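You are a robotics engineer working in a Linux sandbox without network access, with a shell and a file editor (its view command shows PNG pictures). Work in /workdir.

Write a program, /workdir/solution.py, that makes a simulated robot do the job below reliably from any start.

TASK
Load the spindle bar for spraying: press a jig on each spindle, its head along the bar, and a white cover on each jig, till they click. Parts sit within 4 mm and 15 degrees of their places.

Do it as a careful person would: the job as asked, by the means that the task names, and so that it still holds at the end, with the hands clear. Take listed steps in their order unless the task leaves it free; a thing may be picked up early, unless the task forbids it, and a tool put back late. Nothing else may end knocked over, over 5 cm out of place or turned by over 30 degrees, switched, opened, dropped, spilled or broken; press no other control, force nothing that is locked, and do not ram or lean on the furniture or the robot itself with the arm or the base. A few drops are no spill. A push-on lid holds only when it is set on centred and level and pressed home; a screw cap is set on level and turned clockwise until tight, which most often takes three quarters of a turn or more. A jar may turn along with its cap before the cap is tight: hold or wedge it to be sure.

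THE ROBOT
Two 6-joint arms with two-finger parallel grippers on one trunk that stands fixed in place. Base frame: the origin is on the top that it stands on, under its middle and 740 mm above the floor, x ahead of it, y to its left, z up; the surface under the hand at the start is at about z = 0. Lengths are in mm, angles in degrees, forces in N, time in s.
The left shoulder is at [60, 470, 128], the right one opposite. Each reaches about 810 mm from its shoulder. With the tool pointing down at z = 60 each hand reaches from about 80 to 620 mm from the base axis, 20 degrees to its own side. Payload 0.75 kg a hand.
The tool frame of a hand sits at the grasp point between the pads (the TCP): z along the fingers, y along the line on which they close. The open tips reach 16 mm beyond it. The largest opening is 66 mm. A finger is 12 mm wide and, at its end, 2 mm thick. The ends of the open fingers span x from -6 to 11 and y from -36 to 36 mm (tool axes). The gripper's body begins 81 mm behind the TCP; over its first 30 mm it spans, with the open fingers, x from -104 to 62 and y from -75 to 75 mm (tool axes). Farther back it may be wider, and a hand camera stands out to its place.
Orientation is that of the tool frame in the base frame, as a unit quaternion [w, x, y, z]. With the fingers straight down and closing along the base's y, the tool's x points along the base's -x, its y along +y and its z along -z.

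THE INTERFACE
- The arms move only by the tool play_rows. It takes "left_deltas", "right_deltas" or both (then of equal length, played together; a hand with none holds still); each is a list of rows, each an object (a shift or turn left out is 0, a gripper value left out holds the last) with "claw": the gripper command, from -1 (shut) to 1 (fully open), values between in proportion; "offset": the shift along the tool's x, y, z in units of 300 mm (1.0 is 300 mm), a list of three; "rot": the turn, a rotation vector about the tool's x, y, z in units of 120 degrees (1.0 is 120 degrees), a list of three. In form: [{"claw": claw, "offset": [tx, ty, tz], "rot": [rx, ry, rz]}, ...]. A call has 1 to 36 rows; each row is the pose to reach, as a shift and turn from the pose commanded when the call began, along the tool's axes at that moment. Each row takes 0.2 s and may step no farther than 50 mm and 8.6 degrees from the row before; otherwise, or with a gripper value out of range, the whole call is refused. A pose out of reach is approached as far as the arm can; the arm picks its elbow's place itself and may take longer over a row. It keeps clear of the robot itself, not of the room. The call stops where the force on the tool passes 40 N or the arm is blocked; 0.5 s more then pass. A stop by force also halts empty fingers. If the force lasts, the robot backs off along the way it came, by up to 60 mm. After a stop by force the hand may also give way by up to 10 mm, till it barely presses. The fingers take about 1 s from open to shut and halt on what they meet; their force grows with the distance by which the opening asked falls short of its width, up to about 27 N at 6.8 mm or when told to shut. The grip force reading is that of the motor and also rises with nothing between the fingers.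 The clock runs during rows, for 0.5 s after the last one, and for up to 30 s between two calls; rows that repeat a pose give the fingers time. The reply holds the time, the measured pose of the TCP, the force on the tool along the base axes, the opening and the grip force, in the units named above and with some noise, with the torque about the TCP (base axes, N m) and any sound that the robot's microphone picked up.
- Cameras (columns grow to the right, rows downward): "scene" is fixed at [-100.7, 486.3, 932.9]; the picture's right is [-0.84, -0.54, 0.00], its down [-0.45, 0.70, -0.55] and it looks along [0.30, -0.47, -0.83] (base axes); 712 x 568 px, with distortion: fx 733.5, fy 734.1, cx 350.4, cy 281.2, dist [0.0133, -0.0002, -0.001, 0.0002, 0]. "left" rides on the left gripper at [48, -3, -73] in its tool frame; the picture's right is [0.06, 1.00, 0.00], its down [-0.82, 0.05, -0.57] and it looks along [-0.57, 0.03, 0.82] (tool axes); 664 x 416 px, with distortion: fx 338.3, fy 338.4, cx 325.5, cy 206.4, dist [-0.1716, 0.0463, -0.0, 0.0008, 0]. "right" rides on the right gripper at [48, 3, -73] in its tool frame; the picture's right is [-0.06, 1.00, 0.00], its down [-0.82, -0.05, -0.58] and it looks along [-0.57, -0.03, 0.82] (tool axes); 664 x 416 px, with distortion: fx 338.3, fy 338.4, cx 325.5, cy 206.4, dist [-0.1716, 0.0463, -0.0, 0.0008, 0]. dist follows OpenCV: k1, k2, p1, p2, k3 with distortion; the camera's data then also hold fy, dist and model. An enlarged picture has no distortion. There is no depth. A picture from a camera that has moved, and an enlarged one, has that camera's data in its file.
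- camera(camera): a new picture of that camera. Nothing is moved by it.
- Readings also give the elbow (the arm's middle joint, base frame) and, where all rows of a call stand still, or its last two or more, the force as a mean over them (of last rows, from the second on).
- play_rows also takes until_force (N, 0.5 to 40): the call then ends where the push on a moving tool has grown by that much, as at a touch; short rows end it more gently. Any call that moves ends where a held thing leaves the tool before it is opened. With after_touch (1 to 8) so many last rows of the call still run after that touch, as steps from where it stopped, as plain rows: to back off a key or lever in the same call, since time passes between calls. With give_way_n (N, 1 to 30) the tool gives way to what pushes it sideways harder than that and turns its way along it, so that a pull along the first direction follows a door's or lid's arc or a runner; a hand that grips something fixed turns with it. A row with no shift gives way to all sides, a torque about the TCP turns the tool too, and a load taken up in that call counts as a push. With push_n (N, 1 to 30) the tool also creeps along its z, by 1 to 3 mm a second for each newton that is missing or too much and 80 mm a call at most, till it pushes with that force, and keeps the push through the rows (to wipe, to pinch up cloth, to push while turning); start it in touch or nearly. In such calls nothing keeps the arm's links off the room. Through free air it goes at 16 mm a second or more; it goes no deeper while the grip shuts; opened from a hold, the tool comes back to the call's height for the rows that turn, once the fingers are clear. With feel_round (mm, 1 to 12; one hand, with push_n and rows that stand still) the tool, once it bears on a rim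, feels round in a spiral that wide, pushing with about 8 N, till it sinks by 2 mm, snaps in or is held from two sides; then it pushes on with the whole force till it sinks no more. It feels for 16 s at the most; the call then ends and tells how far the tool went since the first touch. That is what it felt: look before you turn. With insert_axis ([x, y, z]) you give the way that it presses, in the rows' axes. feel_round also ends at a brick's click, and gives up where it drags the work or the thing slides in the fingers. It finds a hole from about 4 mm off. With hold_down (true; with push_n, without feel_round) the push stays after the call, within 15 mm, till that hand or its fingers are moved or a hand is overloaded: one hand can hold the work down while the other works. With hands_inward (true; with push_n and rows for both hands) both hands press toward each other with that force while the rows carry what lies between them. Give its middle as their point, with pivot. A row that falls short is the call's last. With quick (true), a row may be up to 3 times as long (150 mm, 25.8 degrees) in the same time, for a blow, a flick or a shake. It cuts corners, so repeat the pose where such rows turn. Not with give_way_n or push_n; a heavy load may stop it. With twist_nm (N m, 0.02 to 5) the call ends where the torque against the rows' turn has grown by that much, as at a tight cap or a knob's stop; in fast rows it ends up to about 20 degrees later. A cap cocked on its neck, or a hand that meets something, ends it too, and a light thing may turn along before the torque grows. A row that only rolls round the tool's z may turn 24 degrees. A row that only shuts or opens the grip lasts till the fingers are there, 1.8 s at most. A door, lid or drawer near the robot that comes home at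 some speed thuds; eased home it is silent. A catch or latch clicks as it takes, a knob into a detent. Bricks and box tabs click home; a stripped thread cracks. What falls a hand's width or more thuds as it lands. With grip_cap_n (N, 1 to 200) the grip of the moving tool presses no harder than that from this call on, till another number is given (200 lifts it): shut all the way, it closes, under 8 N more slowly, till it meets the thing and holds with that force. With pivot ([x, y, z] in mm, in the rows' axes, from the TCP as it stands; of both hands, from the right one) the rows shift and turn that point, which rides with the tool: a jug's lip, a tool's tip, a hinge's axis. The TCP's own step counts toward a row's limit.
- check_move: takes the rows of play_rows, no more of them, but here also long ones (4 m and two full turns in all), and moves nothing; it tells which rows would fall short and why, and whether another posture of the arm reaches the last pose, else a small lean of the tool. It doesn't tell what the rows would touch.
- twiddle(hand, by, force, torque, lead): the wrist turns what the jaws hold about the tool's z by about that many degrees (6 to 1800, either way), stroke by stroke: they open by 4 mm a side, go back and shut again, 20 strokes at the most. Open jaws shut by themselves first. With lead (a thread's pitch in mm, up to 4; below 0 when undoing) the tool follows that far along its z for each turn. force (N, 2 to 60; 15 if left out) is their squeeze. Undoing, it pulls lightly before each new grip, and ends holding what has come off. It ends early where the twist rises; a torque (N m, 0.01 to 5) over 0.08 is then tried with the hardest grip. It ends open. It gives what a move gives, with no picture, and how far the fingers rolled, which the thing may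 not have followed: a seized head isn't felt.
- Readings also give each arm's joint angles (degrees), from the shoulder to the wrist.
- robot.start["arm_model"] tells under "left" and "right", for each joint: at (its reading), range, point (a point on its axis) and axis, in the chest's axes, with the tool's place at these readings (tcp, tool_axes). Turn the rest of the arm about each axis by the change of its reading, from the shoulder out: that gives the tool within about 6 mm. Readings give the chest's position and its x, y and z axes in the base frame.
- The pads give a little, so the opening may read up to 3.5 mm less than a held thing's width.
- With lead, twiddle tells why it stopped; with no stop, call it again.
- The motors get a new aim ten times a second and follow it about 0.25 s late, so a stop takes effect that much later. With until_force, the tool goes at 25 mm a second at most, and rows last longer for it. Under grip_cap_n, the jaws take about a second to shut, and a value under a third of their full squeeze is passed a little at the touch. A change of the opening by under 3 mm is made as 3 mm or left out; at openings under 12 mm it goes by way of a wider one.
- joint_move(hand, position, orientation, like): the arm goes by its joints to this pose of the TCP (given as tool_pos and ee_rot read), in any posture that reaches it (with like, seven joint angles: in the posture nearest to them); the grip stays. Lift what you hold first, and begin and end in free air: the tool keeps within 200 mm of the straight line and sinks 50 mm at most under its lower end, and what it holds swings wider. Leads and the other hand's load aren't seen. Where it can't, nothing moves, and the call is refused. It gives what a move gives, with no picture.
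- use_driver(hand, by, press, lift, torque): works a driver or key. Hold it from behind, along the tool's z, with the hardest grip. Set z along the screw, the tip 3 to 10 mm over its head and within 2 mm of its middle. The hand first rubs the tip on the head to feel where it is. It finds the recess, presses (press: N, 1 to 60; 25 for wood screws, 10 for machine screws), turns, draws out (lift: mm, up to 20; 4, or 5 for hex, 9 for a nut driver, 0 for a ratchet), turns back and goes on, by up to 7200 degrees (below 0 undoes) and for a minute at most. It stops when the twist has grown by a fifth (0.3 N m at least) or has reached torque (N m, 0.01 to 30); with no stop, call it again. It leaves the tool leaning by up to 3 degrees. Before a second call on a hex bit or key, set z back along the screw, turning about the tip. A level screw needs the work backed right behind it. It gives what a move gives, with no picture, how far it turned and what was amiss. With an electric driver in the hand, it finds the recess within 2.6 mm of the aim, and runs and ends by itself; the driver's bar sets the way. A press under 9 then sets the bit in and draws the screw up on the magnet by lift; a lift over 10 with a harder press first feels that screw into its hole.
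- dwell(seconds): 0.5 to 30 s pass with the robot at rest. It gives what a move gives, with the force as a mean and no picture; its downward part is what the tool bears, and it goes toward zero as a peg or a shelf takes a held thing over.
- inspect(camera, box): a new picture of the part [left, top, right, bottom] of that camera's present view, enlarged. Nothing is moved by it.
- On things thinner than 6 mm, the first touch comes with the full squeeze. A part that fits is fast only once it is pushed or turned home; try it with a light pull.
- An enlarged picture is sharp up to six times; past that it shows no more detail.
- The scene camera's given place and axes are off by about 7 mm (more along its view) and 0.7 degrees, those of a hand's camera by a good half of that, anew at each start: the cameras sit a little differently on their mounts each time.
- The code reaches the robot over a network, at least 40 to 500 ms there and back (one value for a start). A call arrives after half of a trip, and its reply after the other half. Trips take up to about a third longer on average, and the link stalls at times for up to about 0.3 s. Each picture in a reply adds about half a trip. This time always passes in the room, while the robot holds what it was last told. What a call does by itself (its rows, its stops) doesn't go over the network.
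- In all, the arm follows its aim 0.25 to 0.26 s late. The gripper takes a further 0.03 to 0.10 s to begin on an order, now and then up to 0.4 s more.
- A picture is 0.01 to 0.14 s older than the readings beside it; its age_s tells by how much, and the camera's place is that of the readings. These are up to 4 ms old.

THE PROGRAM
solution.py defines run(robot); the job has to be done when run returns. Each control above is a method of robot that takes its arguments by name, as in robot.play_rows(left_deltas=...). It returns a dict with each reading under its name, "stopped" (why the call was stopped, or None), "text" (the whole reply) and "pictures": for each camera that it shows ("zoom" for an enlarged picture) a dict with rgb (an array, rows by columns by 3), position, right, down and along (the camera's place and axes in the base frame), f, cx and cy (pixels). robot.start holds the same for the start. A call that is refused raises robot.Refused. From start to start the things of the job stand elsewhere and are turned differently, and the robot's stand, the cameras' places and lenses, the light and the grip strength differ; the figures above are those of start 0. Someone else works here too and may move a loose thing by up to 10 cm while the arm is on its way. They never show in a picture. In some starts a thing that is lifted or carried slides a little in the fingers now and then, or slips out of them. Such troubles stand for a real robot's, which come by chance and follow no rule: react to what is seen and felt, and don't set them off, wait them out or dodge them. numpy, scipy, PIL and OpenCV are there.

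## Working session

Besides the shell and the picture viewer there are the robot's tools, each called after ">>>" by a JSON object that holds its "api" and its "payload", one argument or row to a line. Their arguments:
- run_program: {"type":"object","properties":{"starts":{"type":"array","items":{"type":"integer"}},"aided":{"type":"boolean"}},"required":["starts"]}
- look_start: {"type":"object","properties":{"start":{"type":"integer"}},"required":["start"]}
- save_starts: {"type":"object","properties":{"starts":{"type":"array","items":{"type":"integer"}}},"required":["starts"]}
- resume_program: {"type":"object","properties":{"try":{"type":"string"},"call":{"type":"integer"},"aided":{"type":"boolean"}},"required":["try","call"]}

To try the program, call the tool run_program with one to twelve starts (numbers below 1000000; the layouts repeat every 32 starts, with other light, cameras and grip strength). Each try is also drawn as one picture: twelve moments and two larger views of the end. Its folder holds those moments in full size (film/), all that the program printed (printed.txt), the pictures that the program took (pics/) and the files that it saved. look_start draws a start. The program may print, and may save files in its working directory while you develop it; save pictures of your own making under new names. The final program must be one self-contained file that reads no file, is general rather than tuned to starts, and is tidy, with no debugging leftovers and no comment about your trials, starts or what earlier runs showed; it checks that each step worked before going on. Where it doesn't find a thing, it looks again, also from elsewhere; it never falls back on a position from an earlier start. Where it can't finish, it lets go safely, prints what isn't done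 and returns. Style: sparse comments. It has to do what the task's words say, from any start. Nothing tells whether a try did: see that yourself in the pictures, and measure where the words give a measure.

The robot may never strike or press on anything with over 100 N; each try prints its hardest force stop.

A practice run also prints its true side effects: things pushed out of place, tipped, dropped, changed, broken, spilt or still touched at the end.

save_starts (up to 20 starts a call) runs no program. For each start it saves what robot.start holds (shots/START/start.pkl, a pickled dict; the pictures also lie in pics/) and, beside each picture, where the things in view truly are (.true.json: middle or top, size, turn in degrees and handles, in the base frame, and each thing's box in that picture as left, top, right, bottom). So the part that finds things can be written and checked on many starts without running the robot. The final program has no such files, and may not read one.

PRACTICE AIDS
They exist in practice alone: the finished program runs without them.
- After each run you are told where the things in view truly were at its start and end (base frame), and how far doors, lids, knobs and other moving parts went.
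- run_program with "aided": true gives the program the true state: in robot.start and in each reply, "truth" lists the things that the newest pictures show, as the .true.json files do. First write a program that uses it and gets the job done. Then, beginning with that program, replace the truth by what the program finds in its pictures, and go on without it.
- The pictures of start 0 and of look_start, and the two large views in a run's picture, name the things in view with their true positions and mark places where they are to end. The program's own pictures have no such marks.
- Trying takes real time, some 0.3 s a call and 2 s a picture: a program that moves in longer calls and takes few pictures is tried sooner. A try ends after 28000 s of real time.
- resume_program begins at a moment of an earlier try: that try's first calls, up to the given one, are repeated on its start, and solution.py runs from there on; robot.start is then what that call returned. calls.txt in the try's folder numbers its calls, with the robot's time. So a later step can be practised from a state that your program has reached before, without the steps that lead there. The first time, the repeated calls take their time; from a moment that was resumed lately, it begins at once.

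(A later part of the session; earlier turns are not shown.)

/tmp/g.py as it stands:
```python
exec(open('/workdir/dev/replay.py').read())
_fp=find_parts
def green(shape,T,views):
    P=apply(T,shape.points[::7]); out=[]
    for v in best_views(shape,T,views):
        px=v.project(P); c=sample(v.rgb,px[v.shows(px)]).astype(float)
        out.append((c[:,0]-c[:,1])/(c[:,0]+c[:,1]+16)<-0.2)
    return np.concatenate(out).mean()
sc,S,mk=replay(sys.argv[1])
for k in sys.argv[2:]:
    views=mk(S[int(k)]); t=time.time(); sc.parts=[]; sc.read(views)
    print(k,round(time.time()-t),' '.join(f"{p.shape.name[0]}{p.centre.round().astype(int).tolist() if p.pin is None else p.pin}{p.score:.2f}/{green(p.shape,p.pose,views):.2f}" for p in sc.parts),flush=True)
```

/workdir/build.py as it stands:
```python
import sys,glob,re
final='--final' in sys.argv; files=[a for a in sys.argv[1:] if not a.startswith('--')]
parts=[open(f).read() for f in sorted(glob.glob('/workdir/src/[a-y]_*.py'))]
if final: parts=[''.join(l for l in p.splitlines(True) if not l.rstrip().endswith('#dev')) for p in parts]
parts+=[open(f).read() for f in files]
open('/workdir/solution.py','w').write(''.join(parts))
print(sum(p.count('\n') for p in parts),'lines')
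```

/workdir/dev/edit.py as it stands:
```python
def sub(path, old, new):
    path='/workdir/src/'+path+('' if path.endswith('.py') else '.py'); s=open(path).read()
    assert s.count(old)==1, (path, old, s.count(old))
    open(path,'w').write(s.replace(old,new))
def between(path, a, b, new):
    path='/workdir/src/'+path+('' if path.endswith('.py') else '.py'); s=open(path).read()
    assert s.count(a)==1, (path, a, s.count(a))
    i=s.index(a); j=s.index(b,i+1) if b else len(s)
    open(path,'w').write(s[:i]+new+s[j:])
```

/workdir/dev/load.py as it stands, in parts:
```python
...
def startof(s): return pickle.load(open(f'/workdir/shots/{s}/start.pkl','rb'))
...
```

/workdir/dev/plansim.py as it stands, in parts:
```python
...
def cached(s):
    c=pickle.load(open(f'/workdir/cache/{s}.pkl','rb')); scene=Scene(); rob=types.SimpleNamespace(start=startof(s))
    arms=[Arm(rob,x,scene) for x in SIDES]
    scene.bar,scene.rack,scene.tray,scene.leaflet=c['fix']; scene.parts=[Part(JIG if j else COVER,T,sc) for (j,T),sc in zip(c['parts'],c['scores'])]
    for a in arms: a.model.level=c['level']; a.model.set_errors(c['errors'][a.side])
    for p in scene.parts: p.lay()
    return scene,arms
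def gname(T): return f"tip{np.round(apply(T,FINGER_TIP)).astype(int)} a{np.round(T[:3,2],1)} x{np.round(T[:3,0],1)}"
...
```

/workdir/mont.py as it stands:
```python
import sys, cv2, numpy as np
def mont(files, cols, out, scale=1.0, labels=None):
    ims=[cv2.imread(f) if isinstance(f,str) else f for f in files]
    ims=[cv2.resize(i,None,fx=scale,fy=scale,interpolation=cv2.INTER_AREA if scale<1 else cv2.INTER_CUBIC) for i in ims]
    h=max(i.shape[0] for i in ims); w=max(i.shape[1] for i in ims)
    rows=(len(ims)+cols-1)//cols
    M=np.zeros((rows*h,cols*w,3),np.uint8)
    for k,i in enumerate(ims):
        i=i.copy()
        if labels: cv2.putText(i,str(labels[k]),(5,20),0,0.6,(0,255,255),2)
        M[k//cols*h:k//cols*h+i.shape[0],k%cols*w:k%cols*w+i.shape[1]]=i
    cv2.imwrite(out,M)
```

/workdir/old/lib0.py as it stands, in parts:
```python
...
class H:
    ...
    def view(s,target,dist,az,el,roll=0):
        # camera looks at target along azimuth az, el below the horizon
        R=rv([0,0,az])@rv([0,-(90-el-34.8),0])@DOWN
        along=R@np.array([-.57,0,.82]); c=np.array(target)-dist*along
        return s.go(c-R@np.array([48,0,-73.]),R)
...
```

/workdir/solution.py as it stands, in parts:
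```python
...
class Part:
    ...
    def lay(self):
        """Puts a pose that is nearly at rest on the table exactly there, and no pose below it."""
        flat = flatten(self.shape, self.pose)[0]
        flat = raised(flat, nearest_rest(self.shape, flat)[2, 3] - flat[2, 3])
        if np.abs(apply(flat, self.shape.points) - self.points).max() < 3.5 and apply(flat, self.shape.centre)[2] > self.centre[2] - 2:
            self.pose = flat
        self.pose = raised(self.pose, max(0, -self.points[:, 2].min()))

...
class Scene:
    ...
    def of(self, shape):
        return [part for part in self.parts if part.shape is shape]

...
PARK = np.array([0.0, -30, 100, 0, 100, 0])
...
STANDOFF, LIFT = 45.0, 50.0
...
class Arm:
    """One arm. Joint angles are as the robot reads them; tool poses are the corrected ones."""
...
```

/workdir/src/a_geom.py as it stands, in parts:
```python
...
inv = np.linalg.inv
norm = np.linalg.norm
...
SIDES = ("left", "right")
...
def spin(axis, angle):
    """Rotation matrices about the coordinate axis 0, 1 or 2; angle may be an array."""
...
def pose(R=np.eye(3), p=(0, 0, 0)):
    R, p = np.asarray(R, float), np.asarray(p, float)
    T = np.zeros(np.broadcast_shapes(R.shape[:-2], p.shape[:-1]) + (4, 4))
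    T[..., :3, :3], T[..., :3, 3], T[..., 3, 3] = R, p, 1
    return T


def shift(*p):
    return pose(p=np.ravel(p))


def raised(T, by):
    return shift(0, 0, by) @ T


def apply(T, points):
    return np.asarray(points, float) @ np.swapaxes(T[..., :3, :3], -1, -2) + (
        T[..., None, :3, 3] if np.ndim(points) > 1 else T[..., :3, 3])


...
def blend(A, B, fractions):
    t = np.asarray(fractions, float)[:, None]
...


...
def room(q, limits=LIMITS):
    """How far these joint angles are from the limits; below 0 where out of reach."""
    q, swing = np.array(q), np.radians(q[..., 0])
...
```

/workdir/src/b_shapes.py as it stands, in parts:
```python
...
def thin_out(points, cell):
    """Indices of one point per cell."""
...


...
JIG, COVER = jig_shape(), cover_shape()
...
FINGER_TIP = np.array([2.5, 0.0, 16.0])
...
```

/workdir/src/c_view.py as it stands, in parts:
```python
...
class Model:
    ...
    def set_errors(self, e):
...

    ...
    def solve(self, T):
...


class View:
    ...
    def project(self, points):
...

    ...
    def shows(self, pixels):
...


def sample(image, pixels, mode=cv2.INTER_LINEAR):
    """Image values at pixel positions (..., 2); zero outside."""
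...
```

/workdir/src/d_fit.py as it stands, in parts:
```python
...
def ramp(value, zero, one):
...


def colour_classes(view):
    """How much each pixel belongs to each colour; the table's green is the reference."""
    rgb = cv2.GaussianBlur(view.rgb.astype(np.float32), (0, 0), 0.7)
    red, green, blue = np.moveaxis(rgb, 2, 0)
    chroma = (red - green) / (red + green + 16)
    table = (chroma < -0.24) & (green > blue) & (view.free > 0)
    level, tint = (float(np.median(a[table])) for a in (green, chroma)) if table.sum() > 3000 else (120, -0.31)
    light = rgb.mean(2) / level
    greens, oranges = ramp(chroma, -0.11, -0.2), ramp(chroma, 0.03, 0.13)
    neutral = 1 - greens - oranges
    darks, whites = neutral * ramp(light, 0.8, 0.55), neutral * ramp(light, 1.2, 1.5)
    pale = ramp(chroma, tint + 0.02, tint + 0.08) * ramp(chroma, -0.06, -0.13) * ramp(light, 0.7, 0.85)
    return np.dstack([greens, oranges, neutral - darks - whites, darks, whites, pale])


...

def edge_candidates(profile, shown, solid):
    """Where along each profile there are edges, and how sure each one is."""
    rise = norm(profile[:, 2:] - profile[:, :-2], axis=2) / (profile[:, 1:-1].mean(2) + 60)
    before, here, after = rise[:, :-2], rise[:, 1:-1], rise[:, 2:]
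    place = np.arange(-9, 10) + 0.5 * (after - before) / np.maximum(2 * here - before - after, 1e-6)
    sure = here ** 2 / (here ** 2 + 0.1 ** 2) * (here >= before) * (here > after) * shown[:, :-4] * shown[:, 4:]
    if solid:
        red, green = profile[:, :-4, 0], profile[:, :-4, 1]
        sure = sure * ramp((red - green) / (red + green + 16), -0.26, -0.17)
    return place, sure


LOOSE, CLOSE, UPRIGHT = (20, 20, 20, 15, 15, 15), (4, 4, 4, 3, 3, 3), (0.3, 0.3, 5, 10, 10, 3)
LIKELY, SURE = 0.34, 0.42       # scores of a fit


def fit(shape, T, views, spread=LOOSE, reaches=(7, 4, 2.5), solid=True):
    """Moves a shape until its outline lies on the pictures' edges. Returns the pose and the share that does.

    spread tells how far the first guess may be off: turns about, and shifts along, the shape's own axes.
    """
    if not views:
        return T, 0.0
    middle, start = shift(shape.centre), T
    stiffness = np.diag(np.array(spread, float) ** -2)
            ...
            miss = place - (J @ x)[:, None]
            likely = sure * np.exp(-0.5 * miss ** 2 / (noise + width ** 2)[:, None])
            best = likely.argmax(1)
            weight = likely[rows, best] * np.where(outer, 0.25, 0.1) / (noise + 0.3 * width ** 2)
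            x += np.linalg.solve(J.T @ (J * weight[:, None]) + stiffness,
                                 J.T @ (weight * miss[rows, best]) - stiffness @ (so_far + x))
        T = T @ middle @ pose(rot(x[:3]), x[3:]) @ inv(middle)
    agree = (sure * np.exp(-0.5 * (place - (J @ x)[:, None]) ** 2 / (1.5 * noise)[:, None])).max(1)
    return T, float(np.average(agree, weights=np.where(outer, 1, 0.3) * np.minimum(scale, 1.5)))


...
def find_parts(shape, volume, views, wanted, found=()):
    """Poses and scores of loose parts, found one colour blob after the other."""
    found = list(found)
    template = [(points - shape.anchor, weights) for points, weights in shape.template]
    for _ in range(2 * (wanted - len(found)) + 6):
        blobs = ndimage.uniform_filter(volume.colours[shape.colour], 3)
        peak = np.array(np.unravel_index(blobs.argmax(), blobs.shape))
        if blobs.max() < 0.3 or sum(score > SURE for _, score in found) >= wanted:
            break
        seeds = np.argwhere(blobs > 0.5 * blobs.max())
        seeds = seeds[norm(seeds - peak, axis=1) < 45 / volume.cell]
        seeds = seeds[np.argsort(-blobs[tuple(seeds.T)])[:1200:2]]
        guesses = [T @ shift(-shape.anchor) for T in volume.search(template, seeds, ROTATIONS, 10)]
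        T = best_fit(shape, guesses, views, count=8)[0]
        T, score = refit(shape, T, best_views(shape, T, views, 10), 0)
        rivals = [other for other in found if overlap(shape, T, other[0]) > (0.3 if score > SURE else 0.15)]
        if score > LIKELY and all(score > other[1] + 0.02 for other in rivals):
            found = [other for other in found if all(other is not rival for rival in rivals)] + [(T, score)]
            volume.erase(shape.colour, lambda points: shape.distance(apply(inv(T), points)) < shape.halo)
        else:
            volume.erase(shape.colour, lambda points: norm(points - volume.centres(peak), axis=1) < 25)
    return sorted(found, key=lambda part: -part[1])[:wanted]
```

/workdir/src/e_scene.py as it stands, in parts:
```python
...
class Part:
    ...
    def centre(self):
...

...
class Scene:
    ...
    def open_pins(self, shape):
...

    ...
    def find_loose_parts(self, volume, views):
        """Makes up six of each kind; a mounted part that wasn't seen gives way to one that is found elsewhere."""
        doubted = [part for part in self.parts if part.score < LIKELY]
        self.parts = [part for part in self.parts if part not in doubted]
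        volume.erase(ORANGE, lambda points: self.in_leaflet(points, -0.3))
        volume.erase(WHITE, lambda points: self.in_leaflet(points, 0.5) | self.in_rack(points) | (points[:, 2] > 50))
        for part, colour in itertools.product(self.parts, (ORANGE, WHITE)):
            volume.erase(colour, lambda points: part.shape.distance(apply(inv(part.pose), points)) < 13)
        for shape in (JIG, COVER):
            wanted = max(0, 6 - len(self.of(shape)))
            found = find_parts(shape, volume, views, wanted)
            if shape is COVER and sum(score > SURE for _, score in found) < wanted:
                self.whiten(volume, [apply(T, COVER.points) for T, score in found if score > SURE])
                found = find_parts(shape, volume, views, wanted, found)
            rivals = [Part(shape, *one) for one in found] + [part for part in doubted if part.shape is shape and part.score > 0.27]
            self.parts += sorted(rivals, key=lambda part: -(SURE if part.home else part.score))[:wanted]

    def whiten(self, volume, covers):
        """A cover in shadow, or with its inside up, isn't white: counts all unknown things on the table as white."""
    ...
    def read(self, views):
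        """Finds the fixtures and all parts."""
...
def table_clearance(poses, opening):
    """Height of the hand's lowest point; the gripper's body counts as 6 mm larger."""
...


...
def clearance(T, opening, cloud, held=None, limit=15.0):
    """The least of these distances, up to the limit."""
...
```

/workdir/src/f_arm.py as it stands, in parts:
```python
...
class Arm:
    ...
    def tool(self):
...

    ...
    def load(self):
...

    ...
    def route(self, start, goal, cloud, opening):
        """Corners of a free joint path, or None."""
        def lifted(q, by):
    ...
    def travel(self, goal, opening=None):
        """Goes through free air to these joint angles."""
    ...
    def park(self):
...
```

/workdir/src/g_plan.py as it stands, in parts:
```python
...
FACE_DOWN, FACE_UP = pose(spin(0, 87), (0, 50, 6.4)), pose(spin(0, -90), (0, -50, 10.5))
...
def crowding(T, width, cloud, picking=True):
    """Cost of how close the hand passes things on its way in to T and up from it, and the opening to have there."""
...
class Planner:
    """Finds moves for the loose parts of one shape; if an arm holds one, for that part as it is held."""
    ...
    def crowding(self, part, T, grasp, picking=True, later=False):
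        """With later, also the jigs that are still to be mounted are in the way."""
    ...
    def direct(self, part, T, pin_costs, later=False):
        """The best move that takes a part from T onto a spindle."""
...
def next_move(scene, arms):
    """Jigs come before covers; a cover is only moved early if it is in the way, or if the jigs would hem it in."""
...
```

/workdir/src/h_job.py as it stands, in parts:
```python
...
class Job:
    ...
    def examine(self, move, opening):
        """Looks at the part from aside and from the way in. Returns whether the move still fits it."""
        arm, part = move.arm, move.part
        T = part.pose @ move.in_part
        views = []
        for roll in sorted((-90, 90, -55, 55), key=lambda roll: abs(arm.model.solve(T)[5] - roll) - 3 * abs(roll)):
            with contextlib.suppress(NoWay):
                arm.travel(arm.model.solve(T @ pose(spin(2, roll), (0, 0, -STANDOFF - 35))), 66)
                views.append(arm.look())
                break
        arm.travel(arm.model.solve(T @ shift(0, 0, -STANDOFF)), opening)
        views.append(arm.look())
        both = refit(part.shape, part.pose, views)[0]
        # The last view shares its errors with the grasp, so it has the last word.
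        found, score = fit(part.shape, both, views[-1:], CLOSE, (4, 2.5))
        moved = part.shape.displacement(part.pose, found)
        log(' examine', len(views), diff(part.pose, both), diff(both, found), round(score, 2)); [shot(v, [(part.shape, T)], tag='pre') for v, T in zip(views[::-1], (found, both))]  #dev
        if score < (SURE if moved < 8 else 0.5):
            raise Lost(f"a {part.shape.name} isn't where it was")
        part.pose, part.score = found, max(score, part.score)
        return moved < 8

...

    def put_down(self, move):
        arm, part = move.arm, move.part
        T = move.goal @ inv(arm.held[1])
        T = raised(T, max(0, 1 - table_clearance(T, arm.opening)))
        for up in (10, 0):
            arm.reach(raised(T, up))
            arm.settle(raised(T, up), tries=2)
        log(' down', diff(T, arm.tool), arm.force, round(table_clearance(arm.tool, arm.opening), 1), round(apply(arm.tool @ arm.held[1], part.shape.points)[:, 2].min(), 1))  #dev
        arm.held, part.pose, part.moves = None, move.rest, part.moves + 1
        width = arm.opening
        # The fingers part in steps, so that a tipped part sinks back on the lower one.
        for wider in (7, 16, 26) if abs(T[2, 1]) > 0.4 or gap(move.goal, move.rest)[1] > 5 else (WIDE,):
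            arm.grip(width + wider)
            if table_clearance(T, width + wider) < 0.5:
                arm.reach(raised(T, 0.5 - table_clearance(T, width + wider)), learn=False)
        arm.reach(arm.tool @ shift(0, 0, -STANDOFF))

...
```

```bash
cd /workdir && cat > /tmp/e.py <<'E'
import sys; sys.path.insert(0,'/workdir/dev')
from edit import sub, between
between('d_fit','def edge_candidates','LOOSE, CLOSE','''def edge_candidates(profile, shown):
    """Where along each profile there are edges with no table on their inner side, and how sure each one is."""
    rise = norm(profile[:, 2:] - profile[:, :-2], axis=2) / (profile[:, 1:-1].mean(2) + 60)
    before, here, after = rise[:, :-2], rise[:, 1:-1], rise[:, 2:]
    place = np.arange(-9, 10) + 0.5 * (after - before) / np.maximum(2 * here - before - after, 1e-6)
    sure = here ** 2 / (here ** 2 + 0.1 ** 2) * (here >= before) * (here > after) * shown[:, :-4] * shown[:, 4:]
    return place, sure * ramp(redness(profile[:, :-4]), -0.26, -0.17)


def solidity(shape, T, views):
    """Falls to 0 where the table shows in the place of the shape."""
    points = apply(T, shape.points[::len(shape.points) // 100 + 1])
    pixels = [(view, view.project(points)) for view in views]
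    colours = np.vstack([sample(view.rgb, at)[view.shows(at)] for view, at in pixels]).astype(np.float32)
    return ramp(np.sum(redness(colours) < -0.2) / (len(colours) + 1), 0.35, 0.07)


''')
sub('d_fit','''def colour_classes(view):''','''def redness(rgb):
    return (rgb[..., 0] - rgb[..., 1]) / (rgb[..., 0] + rgb[..., 1] + 16)


def colour_classes(view):''')
sub('d_fit','''    red, green, blue = np.moveaxis(rgb, 2, 0)
    chroma = (red - green) / (red + green + 16)
''','''    chroma, green, blue = redness(rgb), rgb[..., 1], rgb[..., 2]
''')
sub('d_fit','reaches=(7, 4, 2.5), solid=True):','reaches=(7, 4, 2.5)):')
sub('d_fit','edge_candidates(profile, shown, solid)\n','edge_candidates(profile, shown)\n')
sub('d_fit','''    return T, float(np.average(agree, weights=np.where(outer, 1, 0.3) * np.minimum(scale, 1.5)))
''','''    score = np.average(agree, weights=np.where(outer, 1, 0.3) * np.minimum(scale, 1.5))
    return T, float(score if shape.field is None else score * solidity(shape, T, views))
''')
sub('d_fit','LIKELY, SURE = 0.34, 0.42 ','LIKELY, SURE, PLAIN = 0.34, 0.42, 0.52 ')
sub('d_fit','sum(score > SURE for _, score in found) >= wanted','sum(score > PLAIN for _, score in found) >= wanted')
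sub('e_scene','''sum(score > SURE for _, score in found) < wanted:
                self.whiten(volume, [apply(T, COVER.points) for T, score in found if score > SURE])''','''sum(score > PLAIN for _, score in found) < wanted:
                self.whiten(volume, [apply(T, COVER.points) for T, score in found if score > PLAIN])''')
sub('h_job','if score < (SURE if moved < 8 else 0.5):','if score < (SURE if moved < 8 else PLAIN):')
E
python /tmp/e.py; OMP_NUM_THREADS=1 python /tmp/g.py 019_start5 0 -7 -6 -5 & OMP_NUM_THREADS=1 python /tmp/g.py 019_start5 -4 -3 -2 -1; wait
```

```text
-4 23 j00.66/0.01 j10.67/0.01 j20.68/0.01 j30.61/0.02 j40.67/0.01 c40.67/0.01 j50.68/0.00 c50.68/0.02 c[338, -119, 12]0.84/0.00 c[213, -317, 12]0.80/0.00 c[133, -231, 13]0.79/0.00 c[150, -155, 16]0.68/0.00
0 25 j[315, 159, 15]0.69/0.01 j[111, 243, 27]0.66/0.04 j[229, -39, 8]0.65/0.03 j[153, 249, 8]0.64/0.01 j[354, 304, 8]0.63/0.02 j[171, 169, 9]0.59/0.01 c[322, -3, 12]0.89/0.00 c[33, -210, 13]0.87/0.01 c[338, -150, 12]0.87/0.00 c[173, -315, 12]0.85/0.01 c[111, 51, 12]0.81/0.01 c[90, -71, 12]0.80/0.02
-3 20 j00.57/0.01 j10.64/0.00 j20.61/0.00 j30.67/0.02 j40.70/0.01 c40.70/0.05 j50.65/0.00 c50.65/0.03 c[338, -119, 12]0.88/0.00 c[188, -286, 13]0.81/0.02 c[133, -231, 12]0.76/0.03 c[149, -156, 12]0.53/0.04
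-7 22 j00.62/0.01 j10.63/0.01 j20.65/0.01 j30.59/0.01 j40.54/0.01 j50.67/0.01 c50.67/0.04 c[173, -315, 12]0.84/0.00 c[111, 51, 13]0.83/0.01 c[338, -119, 12]0.82/0.00 c[90, -71, 13]0.80/0.01 c[150, -155, 16]0.74/0.01
-2 19 j00.69/0.00 c00.69/0.02 j10.62/0.01 j20.65/0.01 j30.61/0.01 j40.66/0.02 c40.66/0.04 j50.61/0.00 c50.61/0.04 c[137, -155, 13]0.84/0.00 c[188, -286, 14]0.82/0.01 c[338, -119, 12]0.82/0.00
-6 21 j00.64/0.01 j10.64/0.01 j20.64/0.01 j30.63/0.00 j40.69/0.01 c40.69/0.03 j50.67/0.00 c50.67/0.03 c[173, -315, 12]0.85/0.01 c[338, -119, 12]0.83/0.00 c[89, -70, 13]0.81/0.01 c[150, -155, 16]0.67/0.02
-1 21 j00.67/0.00 c00.67/0.00 j10.58/0.01 j20.64/0.01 j30.59/0.01 j40.68/0.00 c40.68/0.03 j50.69/0.01 c50.69/0.02 c[137, -154, 13]0.81/0.01 c[188, -286, 14]0.76/0.04 c[338, -119, 12]0.75/0.00
-5 22 j00.69/0.01 j10.63/0.01 j20.59/0.01 j30.62/0.01 j40.62/0.02 c40.62/0.02 j50.67/0.00 c50.67/0.02 c[338, -119, 12]0.84/0.00 c[132, -231, 13]0.74/0.01 c[213, -317, 13]0.74/0.01 c[150, -155, 16]0.69/0.01
```

```bash
cd /workdir && cat > /tmp/e.py <<'E'
import sys; sys.path.insert(0,'/workdir/dev')
from edit import sub, between
between('h_job','    def put_down(self','        for up in (10, 0)','''    def put_down(self, move):
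        arm, part = move.arm, move.part
        # Where the hand would meet the table, it is turned as planned and the part a little otherwise.
        poses = blend(move.goal @ inv(arm.held[1]), move.goal @ inv(move.in_part), np.linspace(0, 1, 6))
        heights = apply(poses @ arm.held[1], part.shape.points)[..., 2].min(1)
        poses[:, 2, 3] += heights[0] - heights
        drops = np.maximum(0, 1 - table_clearance(poses, arm.opening))
        best = np.argmin(drops + np.linspace(0, 1.5, 6))
        T = raised(poses[best], drops[best])
''')
E
python /tmp/e.py; cat > /tmp/n.py <<'E'
exec(open('/workdir/dev/plansim.py').read().split("if __name__")[0])
for r in JIG.rests[:2,0]: print(apply(r,JIG.points)[:,2].min())
scene,arms=cached(14); arm=arms[1]
j=min(scene.of(JIG),key=lambda p:norm(p.centre-[80,119,9]))
j.pose=pose(spin(2,-30),(120,200,0))@FACE_DOWN
print(j.pose[:3,3],j.centre)
P=Planner(scene,arms,JIG); m=P.direct(j,j.pose,np.zeros(6)); print(m.arm.side,m.cost,gname(m.in_part),m.pin)
T=j.pose@m.in_part; q=arm.model.solve(T@shift(0,0,-STANDOFF)); print(q,room(q))
cloud=scene.cloud(); print(clearance(arm.model.tool(q),24,cloud),clearance(arm.model.tool(q),66,cloud))
t=time.time(); print(arm.route(PARK,q,cloud[thin_out(cloud,5)],66),time.time()-t)
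E
python /tmp/n.py
```

```text
0.6671773523879647
0.7000000000000028
[145.  243.3   6.4] [120.03 200.06   9.02]
left 1.1122238078776858 tip[ 0 -2 25] a[ 0.  -0.8 -0.6] x[ 0.   0.6 -0.8] 5
[  89.71   51.51   46.23  -18.22   55.31 -143.58] 14.493916652904467
15.0 15.0
[array([  89.71,   51.51,   46.23,  -18.22,   55.31, -143.58])] 0.06356143951416016
```

```bash
cd /workdir && cat > /tmp/e.py <<'E'
import sys; sys.path.insert(0,'/workdir/dev')
from edit import sub, between
sub('f_arm','''            return q - by * np.array([0, 1, 0.25, 0, 0, 0])
''','''            back = np.clip(q[1] - PARK[1], 0, by)
            return q - [0, back, 1.25 * by - back, 0, back - by, 0] * np.array([1, 1, 1, 1, q[4] < 85, 1])
''')
E
cat > /tmp/e.py <<'E'
import sys; sys.path.insert(0,'/workdir/dev')
from edit import sub, between
sub('f_arm','''            return q - by * np.array([0, 1, 0.25, 0, 0, 0])
''','''            back = np.clip(q[1] - PARK[1], 0, by)
            return q - [0, back, 1.25 * by - back, 0, 0, 0]
''')
E
python /tmp/e.py; cat > dev/plansim.py <<'E'
exec(open('/workdir/dev/load.py').read())
def cached(s):
    c=pickle.load(open(f'/workdir/cache/{s}.pkl','rb')); scene=Scene(); rob=types.SimpleNamespace(start=startof(s))
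    arms=[Arm(rob,x,scene) for x in SIDES]
    scene.bar,scene.rack,scene.tray,scene.leaflet=c['fix']; scene.parts=[Part(JIG if j else COVER,T,sc) for (j,T),sc in zip(c['parts'],c['scores'])]
    for a in arms: a.model.level=c['level']; a.model.set_errors(c['errors'][a.side])
    for p in scene.parts: p.lay()
    return scene,arms
def gname(T): return f"tip{np.round(apply(T,FINGER_TIP)).astype(int)} a{np.round(T[:3,2],1)} x{np.round(T[:3,0],1)}"
def _go(self,*corners,opening=None):
    self.q=corners[-1]; self.opening=opening or self.opening
Arm.go=_go
def act(m,arms,scene):
    bad=[]; arm=m.arm
    def tr(a,q,o,tag):
        try: a.travel(q,o); return True
        except NoWay:
            if tag: bad.append(tag); a.q=q
    for a in arms:
        if a is not arm and np.abs(a.q-PARK).max()>5: tr(a,PARK,None,'park')
    T=m.part.pose@m.in_part; o=crowding(T,m.width,scene.cloud(m.part))[1]
    if not any(tr(arm,arm.model.solve(T@pose(spin(2,r),(0,0,-STANDOFF-35))),66,None) for r in sorted((-90,90,-55,55),key=lambda r:abs(arm.model.solve(T)[5]-r)-3*abs(r))): bad.append('aside')
    tr(arm,arm.model.solve(T@shift(0,0,-STANDOFF)),o,'in')
    arm.q=arm.model.solve(raised(T,LIFT)); arm.opening=m.width; arm.held=m.part,inv(m.in_part)
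    tr(arm,arm.model.solve(raised(m.goal,LIFT+5)@m.in_part),None,'carry'); arm.held=None
    arm.q=arm.model.solve(m.goal@m.in_part@shift(0,0,-STANDOFF)); arm.opening=m.width+(26 if m.pin is None else 12)
    return bad
if __name__=='__main__':
  for s in map(int,sys.argv[2:]):
    scene,arms=cached(s); out=[]; T0=time.time()
    for a in arms:
        try: a.park()
        except NoWay: out.append('!!PARK')
    for it in range(40):
        if not scene.open_pins(COVER): break
        t=time.time(); m=next_move(scene,arms)
        if m.part is None: out.append('STUCK'+str([('JC'[p.shape is COVER],p.centre.round().astype(int).tolist()) for p in scene.parts if p.pin is None])); break
        k='JC'[m.part.shape is COVER]; pick=crowding(m.part.pose@m.in_part,m.width,scene.cloud(m.part)); bad=act(m,arms,scene)
        if sys.argv[1]=="v": print(s,k,m.width,m.arm.side[0],m.part.centre.round(),'->',m.pin if m.rest is None else (m.rest[:2,3].round(),m.goal[2,2].round(2)),f'{m.cost:.1f} pick {pick[0]:.1f}',gname(m.in_part),f'{time.time()-t:.1f}s',bad)
        out.append(f"{k}{"sh"[m.width in (28.5,31.1)] if m.pin is None else m.pin}:{m.cost:.0f}"+(f'({pick[0]:.0f})' if pick[0]>6 else '')+''.join('!'+b for b in bad))
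        m.part.pose=m.goal if m.rest is None else m.rest; m.part.pin=m.pin; m.part.moves+=1; m.part.score=1
    print(s,len(out),' '.join(out),f'{time.time()-T0:.0f}s',flush=True)
E
export OMP_NUM_THREADS=1; (timeout 560 python dev/plansim.py q $(seq 0 2 31) > /tmp/p0.txt 2>&1 &  timeout 560 python dev/plansim.py q $(seq 1 2 31) > /tmp/p1.txt 2>&1; wait); sort -n /tmp/p0.txt /tmp/p1.txt
```

```text
0 19 J0:2!aside J2:1 J1:2 J5:6 Ch:38 J3:1 Js:11 J4:1 C0:5 Cs:7 C1:1 Cs:7 C5:1 Cs:8 C4:1 Cs:8!in C3:1 Cs:11 C2:2 30s
1 18 J0:2!in J4:1 J5:5 Js:8 J1:1 Ch:42 J3:9 J2:1 C0:5 C1:6 Cs:6 C5:1 Cs:7 C4:1 Cs:7 C2:2 Cs:12 C3:1 45s
2 18 J5:3 J2:3 J3:5 J1:6 Js:7 J4:1 Js:9!aside J0:2 C0:5 C1:5 Cs:7 C5:1 Cs:8 C4:1 Cs:7!aside C3:1 Cs:7 C2:2 30s
3 19 J1:2 J3:3 J5:3 J2:3 J4:6 Js:16 J0:1!in Cs:6 C0:1 Cs:7 C5:1 Cs:7 C4:1 Cs:8 C1:1 Cs:9 C3:1 Cs:22(9) C2:1 26s
4 20 J1:1 J3:3 J2:5 Js:13 J4:2 J5:14 Js:11 J0:1 Cs:7 C5:1 Cs:8 C0:1 Cs:7 C4:1 Cs:7 C1:1 Cs:9 C2:1 Cs:9 C3:1 27s
5 22 J4:4 J5:3 Cs:15 J3:5 Ch:49(8) Js:9 J2:2 Js:13 J1:5 Js:8 J0:1!in C0:1 Cs:7 C5:0 Cs:9!aside C1:1 Cs:11!aside C2:1 Cs:11 C4:1 Cs:14 C3:1 43s
6 17 J3:4 J4:4 J2:3 J1:4 J5:5 J0:7 C0:5 Cs:6 C5:1 Cs:8 C4:1 Cs:7 C1:1 Cs:7 C3:1 Cs:7 C2:2 17s
7 18 J1:2 J4:4 J3:3 J5:10 J2:2 Cs:17 J0:2 C0:1 Cs:7 C1:1 Cs:7 C2:1 Cs:9 C5:1 Cs:8 C4:1 Cs:11 C3:1 17s
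8 19 J0:2 J3:1 J2:2 J1:5 Js:8 J4:1 J5:1 Cs:7 C0:1 Cs:7 C5:1 Cs:9 C4:1 Cs:8 C3:1 Cs:10 C1:1 Cs:15 C2:2 22s
9 18 J3:4 J5:5 J1:5 J2:5 J4:10 Cs:11 Js:22 J0:1 C0:1 C1:6 Cs:8 C2:2 Cs:7 C5:1 Cs:6 C4:1 Cs:9!in C3:1 33s
10 18 J2:3 J5:3 J1:6 J4:7 J3:6 J0:9 Cs:8 C0:1 Cs:7 C1:1 Cs:8 C5:1 Cs:7 C4:1 Cs:7 C2:1 Cs:9 C3:1 26s
11 19 J5:2 J3:3 J4:3 Js:22(13) J1:1 J0:4 J2:5 C0:6 Cs:6 C5:1 Cs:7 C1:1 Cs:9 C4:1 Cs:9 C2:1 Cs:36 Cs:10 C3:1 28s
12 17 J3:4 J4:4 J5:3 Cs:18(6) J0:2 J2:1 Js:8 J1:1 C0:1 C1:5 C4:5 Cs:7 C3:2 Cs:9 C2:2 Cs:9 C5:1 30s
13 19 J0:1 J4:1 J2:1 J1:4 J5:5 Js:18 Ch:41 J3:1 C0:5 Cs:6 C5:1 Cs:7 C1:1 Cs:9 C4:1 Cs:9 C2:2 Cs:10 C3:1 37s
14 21 J5:3 J1:3 Js:9 J2:3 Js:10 J0:3!in Cs:7 Cs:23 J3:6 Js:16 J4:1 C5:1 C4:1 Cs:6 C0:1 Cs:7 C1:1 Cs:7 C3:1 Cs:9 C2:1 29s
15 19 J0:1 J1:2 J5:1 Cs:11 J2:2 Ch:45 J4:2 J3:2!aside C5:1 Cs:7 C0:1 Cs:7!aside C4:1 Cs:7 C1:1 Cs:11 C2:2 Cs:13 C3:1 35s
16 20 J3:4 J4:4 J5:4 Js:7 J0:1 Cs:15 Js:10 J2:1 Js:10 J1:1 C0:1 C1:5 Cs:7 C4:1 Cs:8 C5:1 Cs:7 C2:2 Cs:6 C3:1 32s
17 19 J0:3!aside J4:1 Js:8 J3:1 J5:2 Cs:20(10) J2:1 J1:5 C5:1 Cs:6 C4:1 Cs:6 C0:1 Cs:9 C3:1 Cs:8!aside C1:1 Cs:9 C2:2 36s
18 19 J4:4 J3:3 J5:3 Ch:44 J0:2 J2:1 J1:5!aside Cs:7 C0:1 Cs:7 C1:1 Cs:6 C5:1 Cs:8 C4:1 Cs:7 C3:1 Cs:11 C2:2 18s
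19 20 J0:1 J3:2 J5:2 J1:3 J2:4 Js:6 J4:1 Cs:7 C0:1 Cs:7 C5:1 Cs:9 C1:1 Cs:11 C4:1 Cs:10 C2:1 Cs:36 Cs:10 C3:1 25s
20 20 J0:1 J5:3 Ch:44 J2:5 Js:8 J1:1 Js:10 J4:1 J3:1 C0:6 Cs:6 C5:1 Cs:7 C1:1 Cs:7 C4:1 Cs:10 C3:1 Cs:9 C2:1 43s
21 19 J0:1 J2:3 J3:2 J4:7 Js:9 J5:2 Js:23(7) J1:2 C0:5 Cs:7 C1:1 Cs:7 C2:1 Cs:7 C5:1 Cs:6 C4:1 Cs:8 C3:1 38s
22 21 J4:1 J3:6 Js:8 J5:17(12) Ch:43 J0:1 J1:1 J2:1 Cs:7 C0:1 Cs:7 C5:1 Cs:6 C4:1 Cs:7 C3:1 Cs:10 C1:1 Ch:45 Cs:11 C2:2 38s
23 21 J4:4 J5:3 Js:11 Cs:10 J0:2 Js:20(12) J3:1 J2:2 Js:8 J1:1 C0:1 C1:6 Cs:7 C4:1 Cs:6 C5:1 Cs:12 C3:1 Cs:38 Cs:11 C2:2 48s
24 19 J0:1 J3:2 J2:3 J4:7 Js:8 J5:1 Js:10 J1:1!in C0:6 Cs:7 C1:1 Cs:7 C5:1 Cs:8 C4:1 Cs:7 C2:1 Cs:9 C3:2 32s
25 20 J3:4 J4:4 J2:11 J1:3 J5:11 Ch:41 Js:12 J0:1 C0:5 Cs:7 C1:1 Cs:7 C5:1 Cs:9 C4:1 Cs:19(6) C3:1 Cs:41 Cs:11 C2:2 38s
26 19 J5:2 J3:5!aside J4:3 Cs:16 J2:2 Js:9 J1:2 J0:10(6) C0:1 Cs:8 C1:1 Cs:7 C5:1 Cs:7 C4:1 Cs:8 C3:1 Cs:8 C2:2 27s
27 17 J4:2 J5:2 J2:4 J3:2 Cs:16(8) J1:3 J0:4 C0:1 C1:6 Cs:8 C2:2 Cs:8 C5:1 Cs:7 C4:1 Cs:7 C3:1 32s
28 19 J1:2 J0:2 J5:1 J2:2 Js:18 J4:1 Js:10 J3:1 C0:5 Cs:7 C1:1 Cs:7 C5:1 Cs:7 C4:1 Cs:7 C3:1 Cs:7 C2:1 32s
29 16 J1:1 J0:1 J3:1 J4:1 J5:1 J2:2 C0:5 C1:5 C2:6 Cs:8!aside C3:2 Cs:8 C5:1 Cs:40 Cs:10 C4:1 24s
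30 17 J0:2 J5:1 J2:2 J1:2 J3:4 J4:2 C0:6 Cs:7 C1:1 Cs:7 C5:1 Cs:8 C4:1 Cs:7 C3:1 Cs:22(9) C2:2 26s
31 17 J0:2 J4:3 J3:7 J5:8 J1:9(7) Cs:15(6) J2:2 C0:1 C1:8 Cs:7 C2:1 Cs:7 C5:1 Cs:7 C4:1 Cs:7 C3:1 42s
```

```bash
cd /workdir && cat > /tmp/n.py <<'E'
exec(open('/workdir/dev/plansim.py').read().split("if __name__")[0])
_t=Arm.travel
def travel(self,goal,opening=None):
    try: _t(self,goal,opening)
    except NoWay:
        cloud=self.cloud(); w=max(self.opening,opening or 0)
        print('   from',self.q.round(),round(room(self.q),1),'to',goal.round(),round(room(goal),1),'clear',round(clearance(self.model.tool(self.q),w,cloud),1),round(clearance(self.model.tool(goal),w,cloud),1),round(clearance(self.model.tool(goal),opening or w,cloud),1),self.model.tool(goal)[:3,3].round(),round(table_clearance(self.model.tool(goal),w),1))
        raise
Arm.travel=travel
for s in map(int,sys.argv[1:]):
    scene,arms=cached(s)
    for a in arms: a.park()
    for it in range(40):
        m=next_move(scene,arms)
        if m.part is None: break
        bad=act(m,arms,scene)
        if bad: print(s,bad,m.arm.side,m.part.centre.round(),gname(m.in_part))
        m.part.pose=m.goal if m.rest is None else m.rest; m.part.pin=m.pin; m.part.moves+=1; m.part.score=1
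        if 'in' in bad: break
E
export OMP_NUM_THREADS=1; python /tmp/n.py 0 1 3 > /tmp/p0.txt & python /tmp/n.py 5 14 24 > /tmp/p1.txt; wait; grep -B3 "\['" /tmp/p0.txt /tmp/p1.txt -h
```

```text
   from [  0. -22.  92.   0. 100.   0.] 4.0 to [ 70.  60.  20.  25. 105. 131.] -0.3 clear 15.0 15.0 15.0 [173.  91.  92.] 65.0
   from [  0. -22.  92.   0. 100.   0.] 4.0 to [ 70.  60.  20.  25. 105. -14.] -0.3 clear 15.0 15.0 15.0 [173.  91.  92.] 63.3
   from [  0. -22.  92.   0. 100.   0.] 4.0 to [ 70.  60.  20.  25. 105.  21.] -0.3 clear 15.0 15.0 15.0 [173.  91.  92.] 65.0
0 ['aside'] right [156.  93.   9.] tip[ 0 -2 25] a[ 0.  -0.9 -0.5] x[ 0.   0.5 -0.9]
--
   from [ 38.  23.  67.   1.  90. 124.] 30.2 to [ 26.  26.  80.   1.  94. 174.] -7.6 clear 15.0 8.5 8.5 [ 425. -291.  101.] 83.0
   from [ -36.   22.   69.   -2.   89. -129.] 31.4 to [-88.  43.  52.  20.  97.  96.] 22.9 clear 15.0 -12.0 -12.0 [148. -37.  99.] 74.4
   from [-88.  43.  52.  20.  97. -84.] 22.9 to [-86.  43.  59.  20.  90.   5.] 23.5 clear 7.8 9.3 9.3 [160. -30.  67.] 39.6
0 ['in'] left [184. -15.  12.] tip[0 0 1] a[ 0.3  0.9 -0.3] x[ 1.  -0.2  0.1]
   from [  81.   53.   33.   -5.  116. -112.] 4.4 to [ 81.  48.  48.  -4. 105. -21.] 14.6 clear 2.5 15.0 15.0 [150.   9.  60.] 44.4
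1 ['in'] right [152.   1.   9.] tip[ 0 -2 31] a[ 0.  -0.9 -0.5] x[ 0.   0.5 -0.9]
   from [  0. -22.  92.   0. 100.   0.] 4.0 to [  78.   29.   86.   25.   30. -118.] 16.1 clear 15.0 -6.8 -6.8 [129. 122.  80.] 45.3
   from [  0. -22.  92.   0. 100.   0.] 4.0 to [ 84.  35.  70. -13.  48. 127.] 30.7 clear 15.0 -3.3 -3.3 [146. 136.  86.] 54.1
   from [ 84.  35.  70. -13.  48. 162.] 4.5 to [  83.   41.   66.  -13.   46. -144.] 22.1 clear 8.6 9.4 9.4 [155. 152.  57.] 41.1
3 ['in'] right [160. 160.   9.] tip[ 0 -2 25] a[ 0.  -0.8 -0.6] x[ 0.   0.6 -0.8]
--
   from [ -75.   24.  107.   68.   72. -125.] 41.2 to [-86.  30.  81.  34.  63. 150.] 16.0 clear 15.0 -5.5 -5.5 [201. -33.  86.] 56.4
   from [  0. -22.  92.   0. 100.   0.] 4.0 to [ 85.  36.  70. -16.  46. 130.] 30.2 clear 15.0 -3.3 -3.3 [146. 136.  86.] 54.1
   from [ 85.  36.  70. -16.  46. 165.] 0.6 to [  84.   41.   66.  -16.   44. -140.] 24.8 clear 8.6 9.4 9.4 [155. 152.  57.] 41.1
5 ['in'] right [160. 160.   9.] tip[ 0 -2 25] a[ 0.  -0.8 -0.6] x[ 0.   0.6 -0.8]
   from [  0. -22.  92.   0. 100.   0.] 4.0 to [ 80.  42.  36. -14.  99. 167.] -1.3 clear 15.0 15.0 15.0 [205.  61. 177.] 152.2
   from [ 91.  44.  55. -19.  55. 128.] 22.0 to [  90.   50.   49.  -19.   54. -143.] 16.1 clear -1.3 13.1 13.1 [112. 187.  57.] 41.4
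14 ['in'] right [120. 200.   9.] tip[ 0 -2 31] a[ 0.  -0.8 -0.6] x[ 0.   0.6 -0.8]
   from [-75.  41.  63.  51.  71. -96.] 24.6 to [-63.   6. 119.  51.  50. 168.] -2.3 clear 15.0 15.0 15.0 [339. 176.  96.] 61.4
   from [  0. -22.  92.   0. 100.   0.] 4.0 to [ 86.  35.  70. -17.  48. 125.] 30.5 clear 15.0 -3.3 -3.3 [146. 136.  86.] 54.1
   from [ 86.  35.  70. -17.  48. 160.] 5.6 to [  85.   41.   66.  -16.   46. -145.] 20.9 clear 8.6 9.4 9.4 [155. 152.  57.] 41.1
24 ['in'] right [160. 160.   9.] tip[ 0 -2 25] a[ 0.  -0.8 -0.6] x[ 0.   0.6 -0.8]
```

```bash
cd /workdir && cat > /tmp/e.py <<'E'
import sys; sys.path.insert(0,'/workdir/dev')
from edit import sub, between
between('f_arm','        for _ in range(60):','        return next((via','''        for k in range(90):
            swing = [random.uniform(-0.3, 0) * (k % 3 == 1), 0, 0, 0, 0, 0]
            ends = [lifted(q + q * swing, random.uniform(0, 30)) + random.normal(0, [4, 0, 6, 8, 8, 8]) for q in (start, goal)]
            options.append([ends[0], (start + goal) / 2 * [0.7, 0, 0, 1, 0, 1] + PARK, ends[1]] if k % 3 == 2 else ends)
''')
sub('h_job','''        for roll in sorted((-90, 90, -55, 55), key=lambda roll: abs(arm.model.solve(T)[5] - roll) - 3 * abs(roll)):
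            with contextlib.suppress(NoWay):
                arm.travel(arm.model.solve(T @ pose(spin(2, roll), (0, 0, -STANDOFF - 35))), 66)
''','''        rolls = sorted((-90, 90, -55, 55), key=lambda roll: abs(arm.model.solve(T)[5] - roll) - 3 * abs(roll))
        for back, roll in itertools.product((STANDOFF + 35, STANDOFF + 10), rolls):
            with contextlib.suppress(NoWay):
                arm.travel(arm.model.solve(T @ pose(spin(2, roll), (0, 0, -back))), 66)
''')
E
python /tmp/e.py; sed -i 's/(0,0,-STANDOFF-35))),66,None) for r in/(0,0,-b))),66,None) for b in (80,55) for r in/' dev/plansim.py
export OMP_NUM_THREADS=1; python dev/plansim.py q 0 1 3 9 17 > /tmp/p0.txt & python dev/plansim.py q 5 14 24 15 2 > /tmp/p1.txt; wait; sort -n /tmp/p0.txt /tmp/p1.txt
```

```text
0 19 J0:2 J2:1 J1:2 J5:6 Ch:38 J3:1 Js:11 J4:1 C0:5 Cs:7 C1:1 Cs:7 C5:1 Cs:8 C4:1 Cs:8 C3:1 Cs:11 C2:2 28s
1 18 J0:2 J4:1 J5:5 Js:8 J1:1 Ch:42 J3:9 J2:1 C0:5 C1:6 Cs:6 C5:1 Cs:7 C4:1 Cs:7 C2:2 Cs:12 C3:1 39s
2 18 J5:3 J2:3 J3:5 J1:6 Js:7 J4:1 Js:9 J0:2 C0:5 C1:5 Cs:7 C5:1 Cs:8 C4:1 Cs:7 C3:1 Cs:7 C2:2 30s
3 19 J1:2 J3:3 J5:3 J2:3 J4:6 Js:16 J0:1 Cs:6 C0:1 Cs:7 C5:1 Cs:7 C4:1 Cs:8 C1:1 Cs:9 C3:1 Cs:22(9) C2:1 22s
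5 22 J4:4 J5:3 Cs:15 J3:5 Ch:49(8) Js:9 J2:2 Js:13 J1:5 Js:8 J0:1 C0:1 Cs:7 C5:0 Cs:9 C1:1 Cs:11 C2:1 Cs:11 C4:1 Cs:14 C3:1 43s
9 18 J3:4 J5:5 J1:5 J2:5 J4:10 Cs:11 Js:22 J0:1 C0:1 C1:6 Cs:8 C2:2 Cs:7 C5:1 Cs:6 C4:1 Cs:9 C3:1 32s
14 21 J5:3 J1:3 Js:9 J2:3 Js:10 J0:3 Cs:7 Cs:23 J3:6 Js:16 J4:1 C5:1 C4:1 Cs:6 C0:1 Cs:7 C1:1 Cs:7 C3:1 Cs:9 C2:1 28s
15 19 J0:1 J1:2 J5:1 Cs:11 J2:2 Ch:45 J4:2 J3:2 C5:1 Cs:7 C0:1 Cs:7 C4:1 Cs:7 C1:1 Cs:11 C2:2 Cs:13 C3:1 34s
17 19 J0:3 J4:1 Js:8 J3:1 J5:2 Cs:20(10) J2:1 J1:5 C5:1 Cs:6 C4:1 Cs:6 C0:1 Cs:9 C3:1 Cs:8 C1:1 Cs:9 C2:2 36s
24 19 J0:1 J3:2 J2:3 J4:7 Js:8 J5:1 Js:10 J1:1 C0:6 Cs:7 C1:1 Cs:7 C5:1 Cs:8 C4:1 Cs:7 C2:1 Cs:9 C3:2 27s
```

```bash
cd /workdir && python build.py exp/base.py && python -m pyflakes solution.py 2>/dev/null | head
```

```text
1882 lines
```

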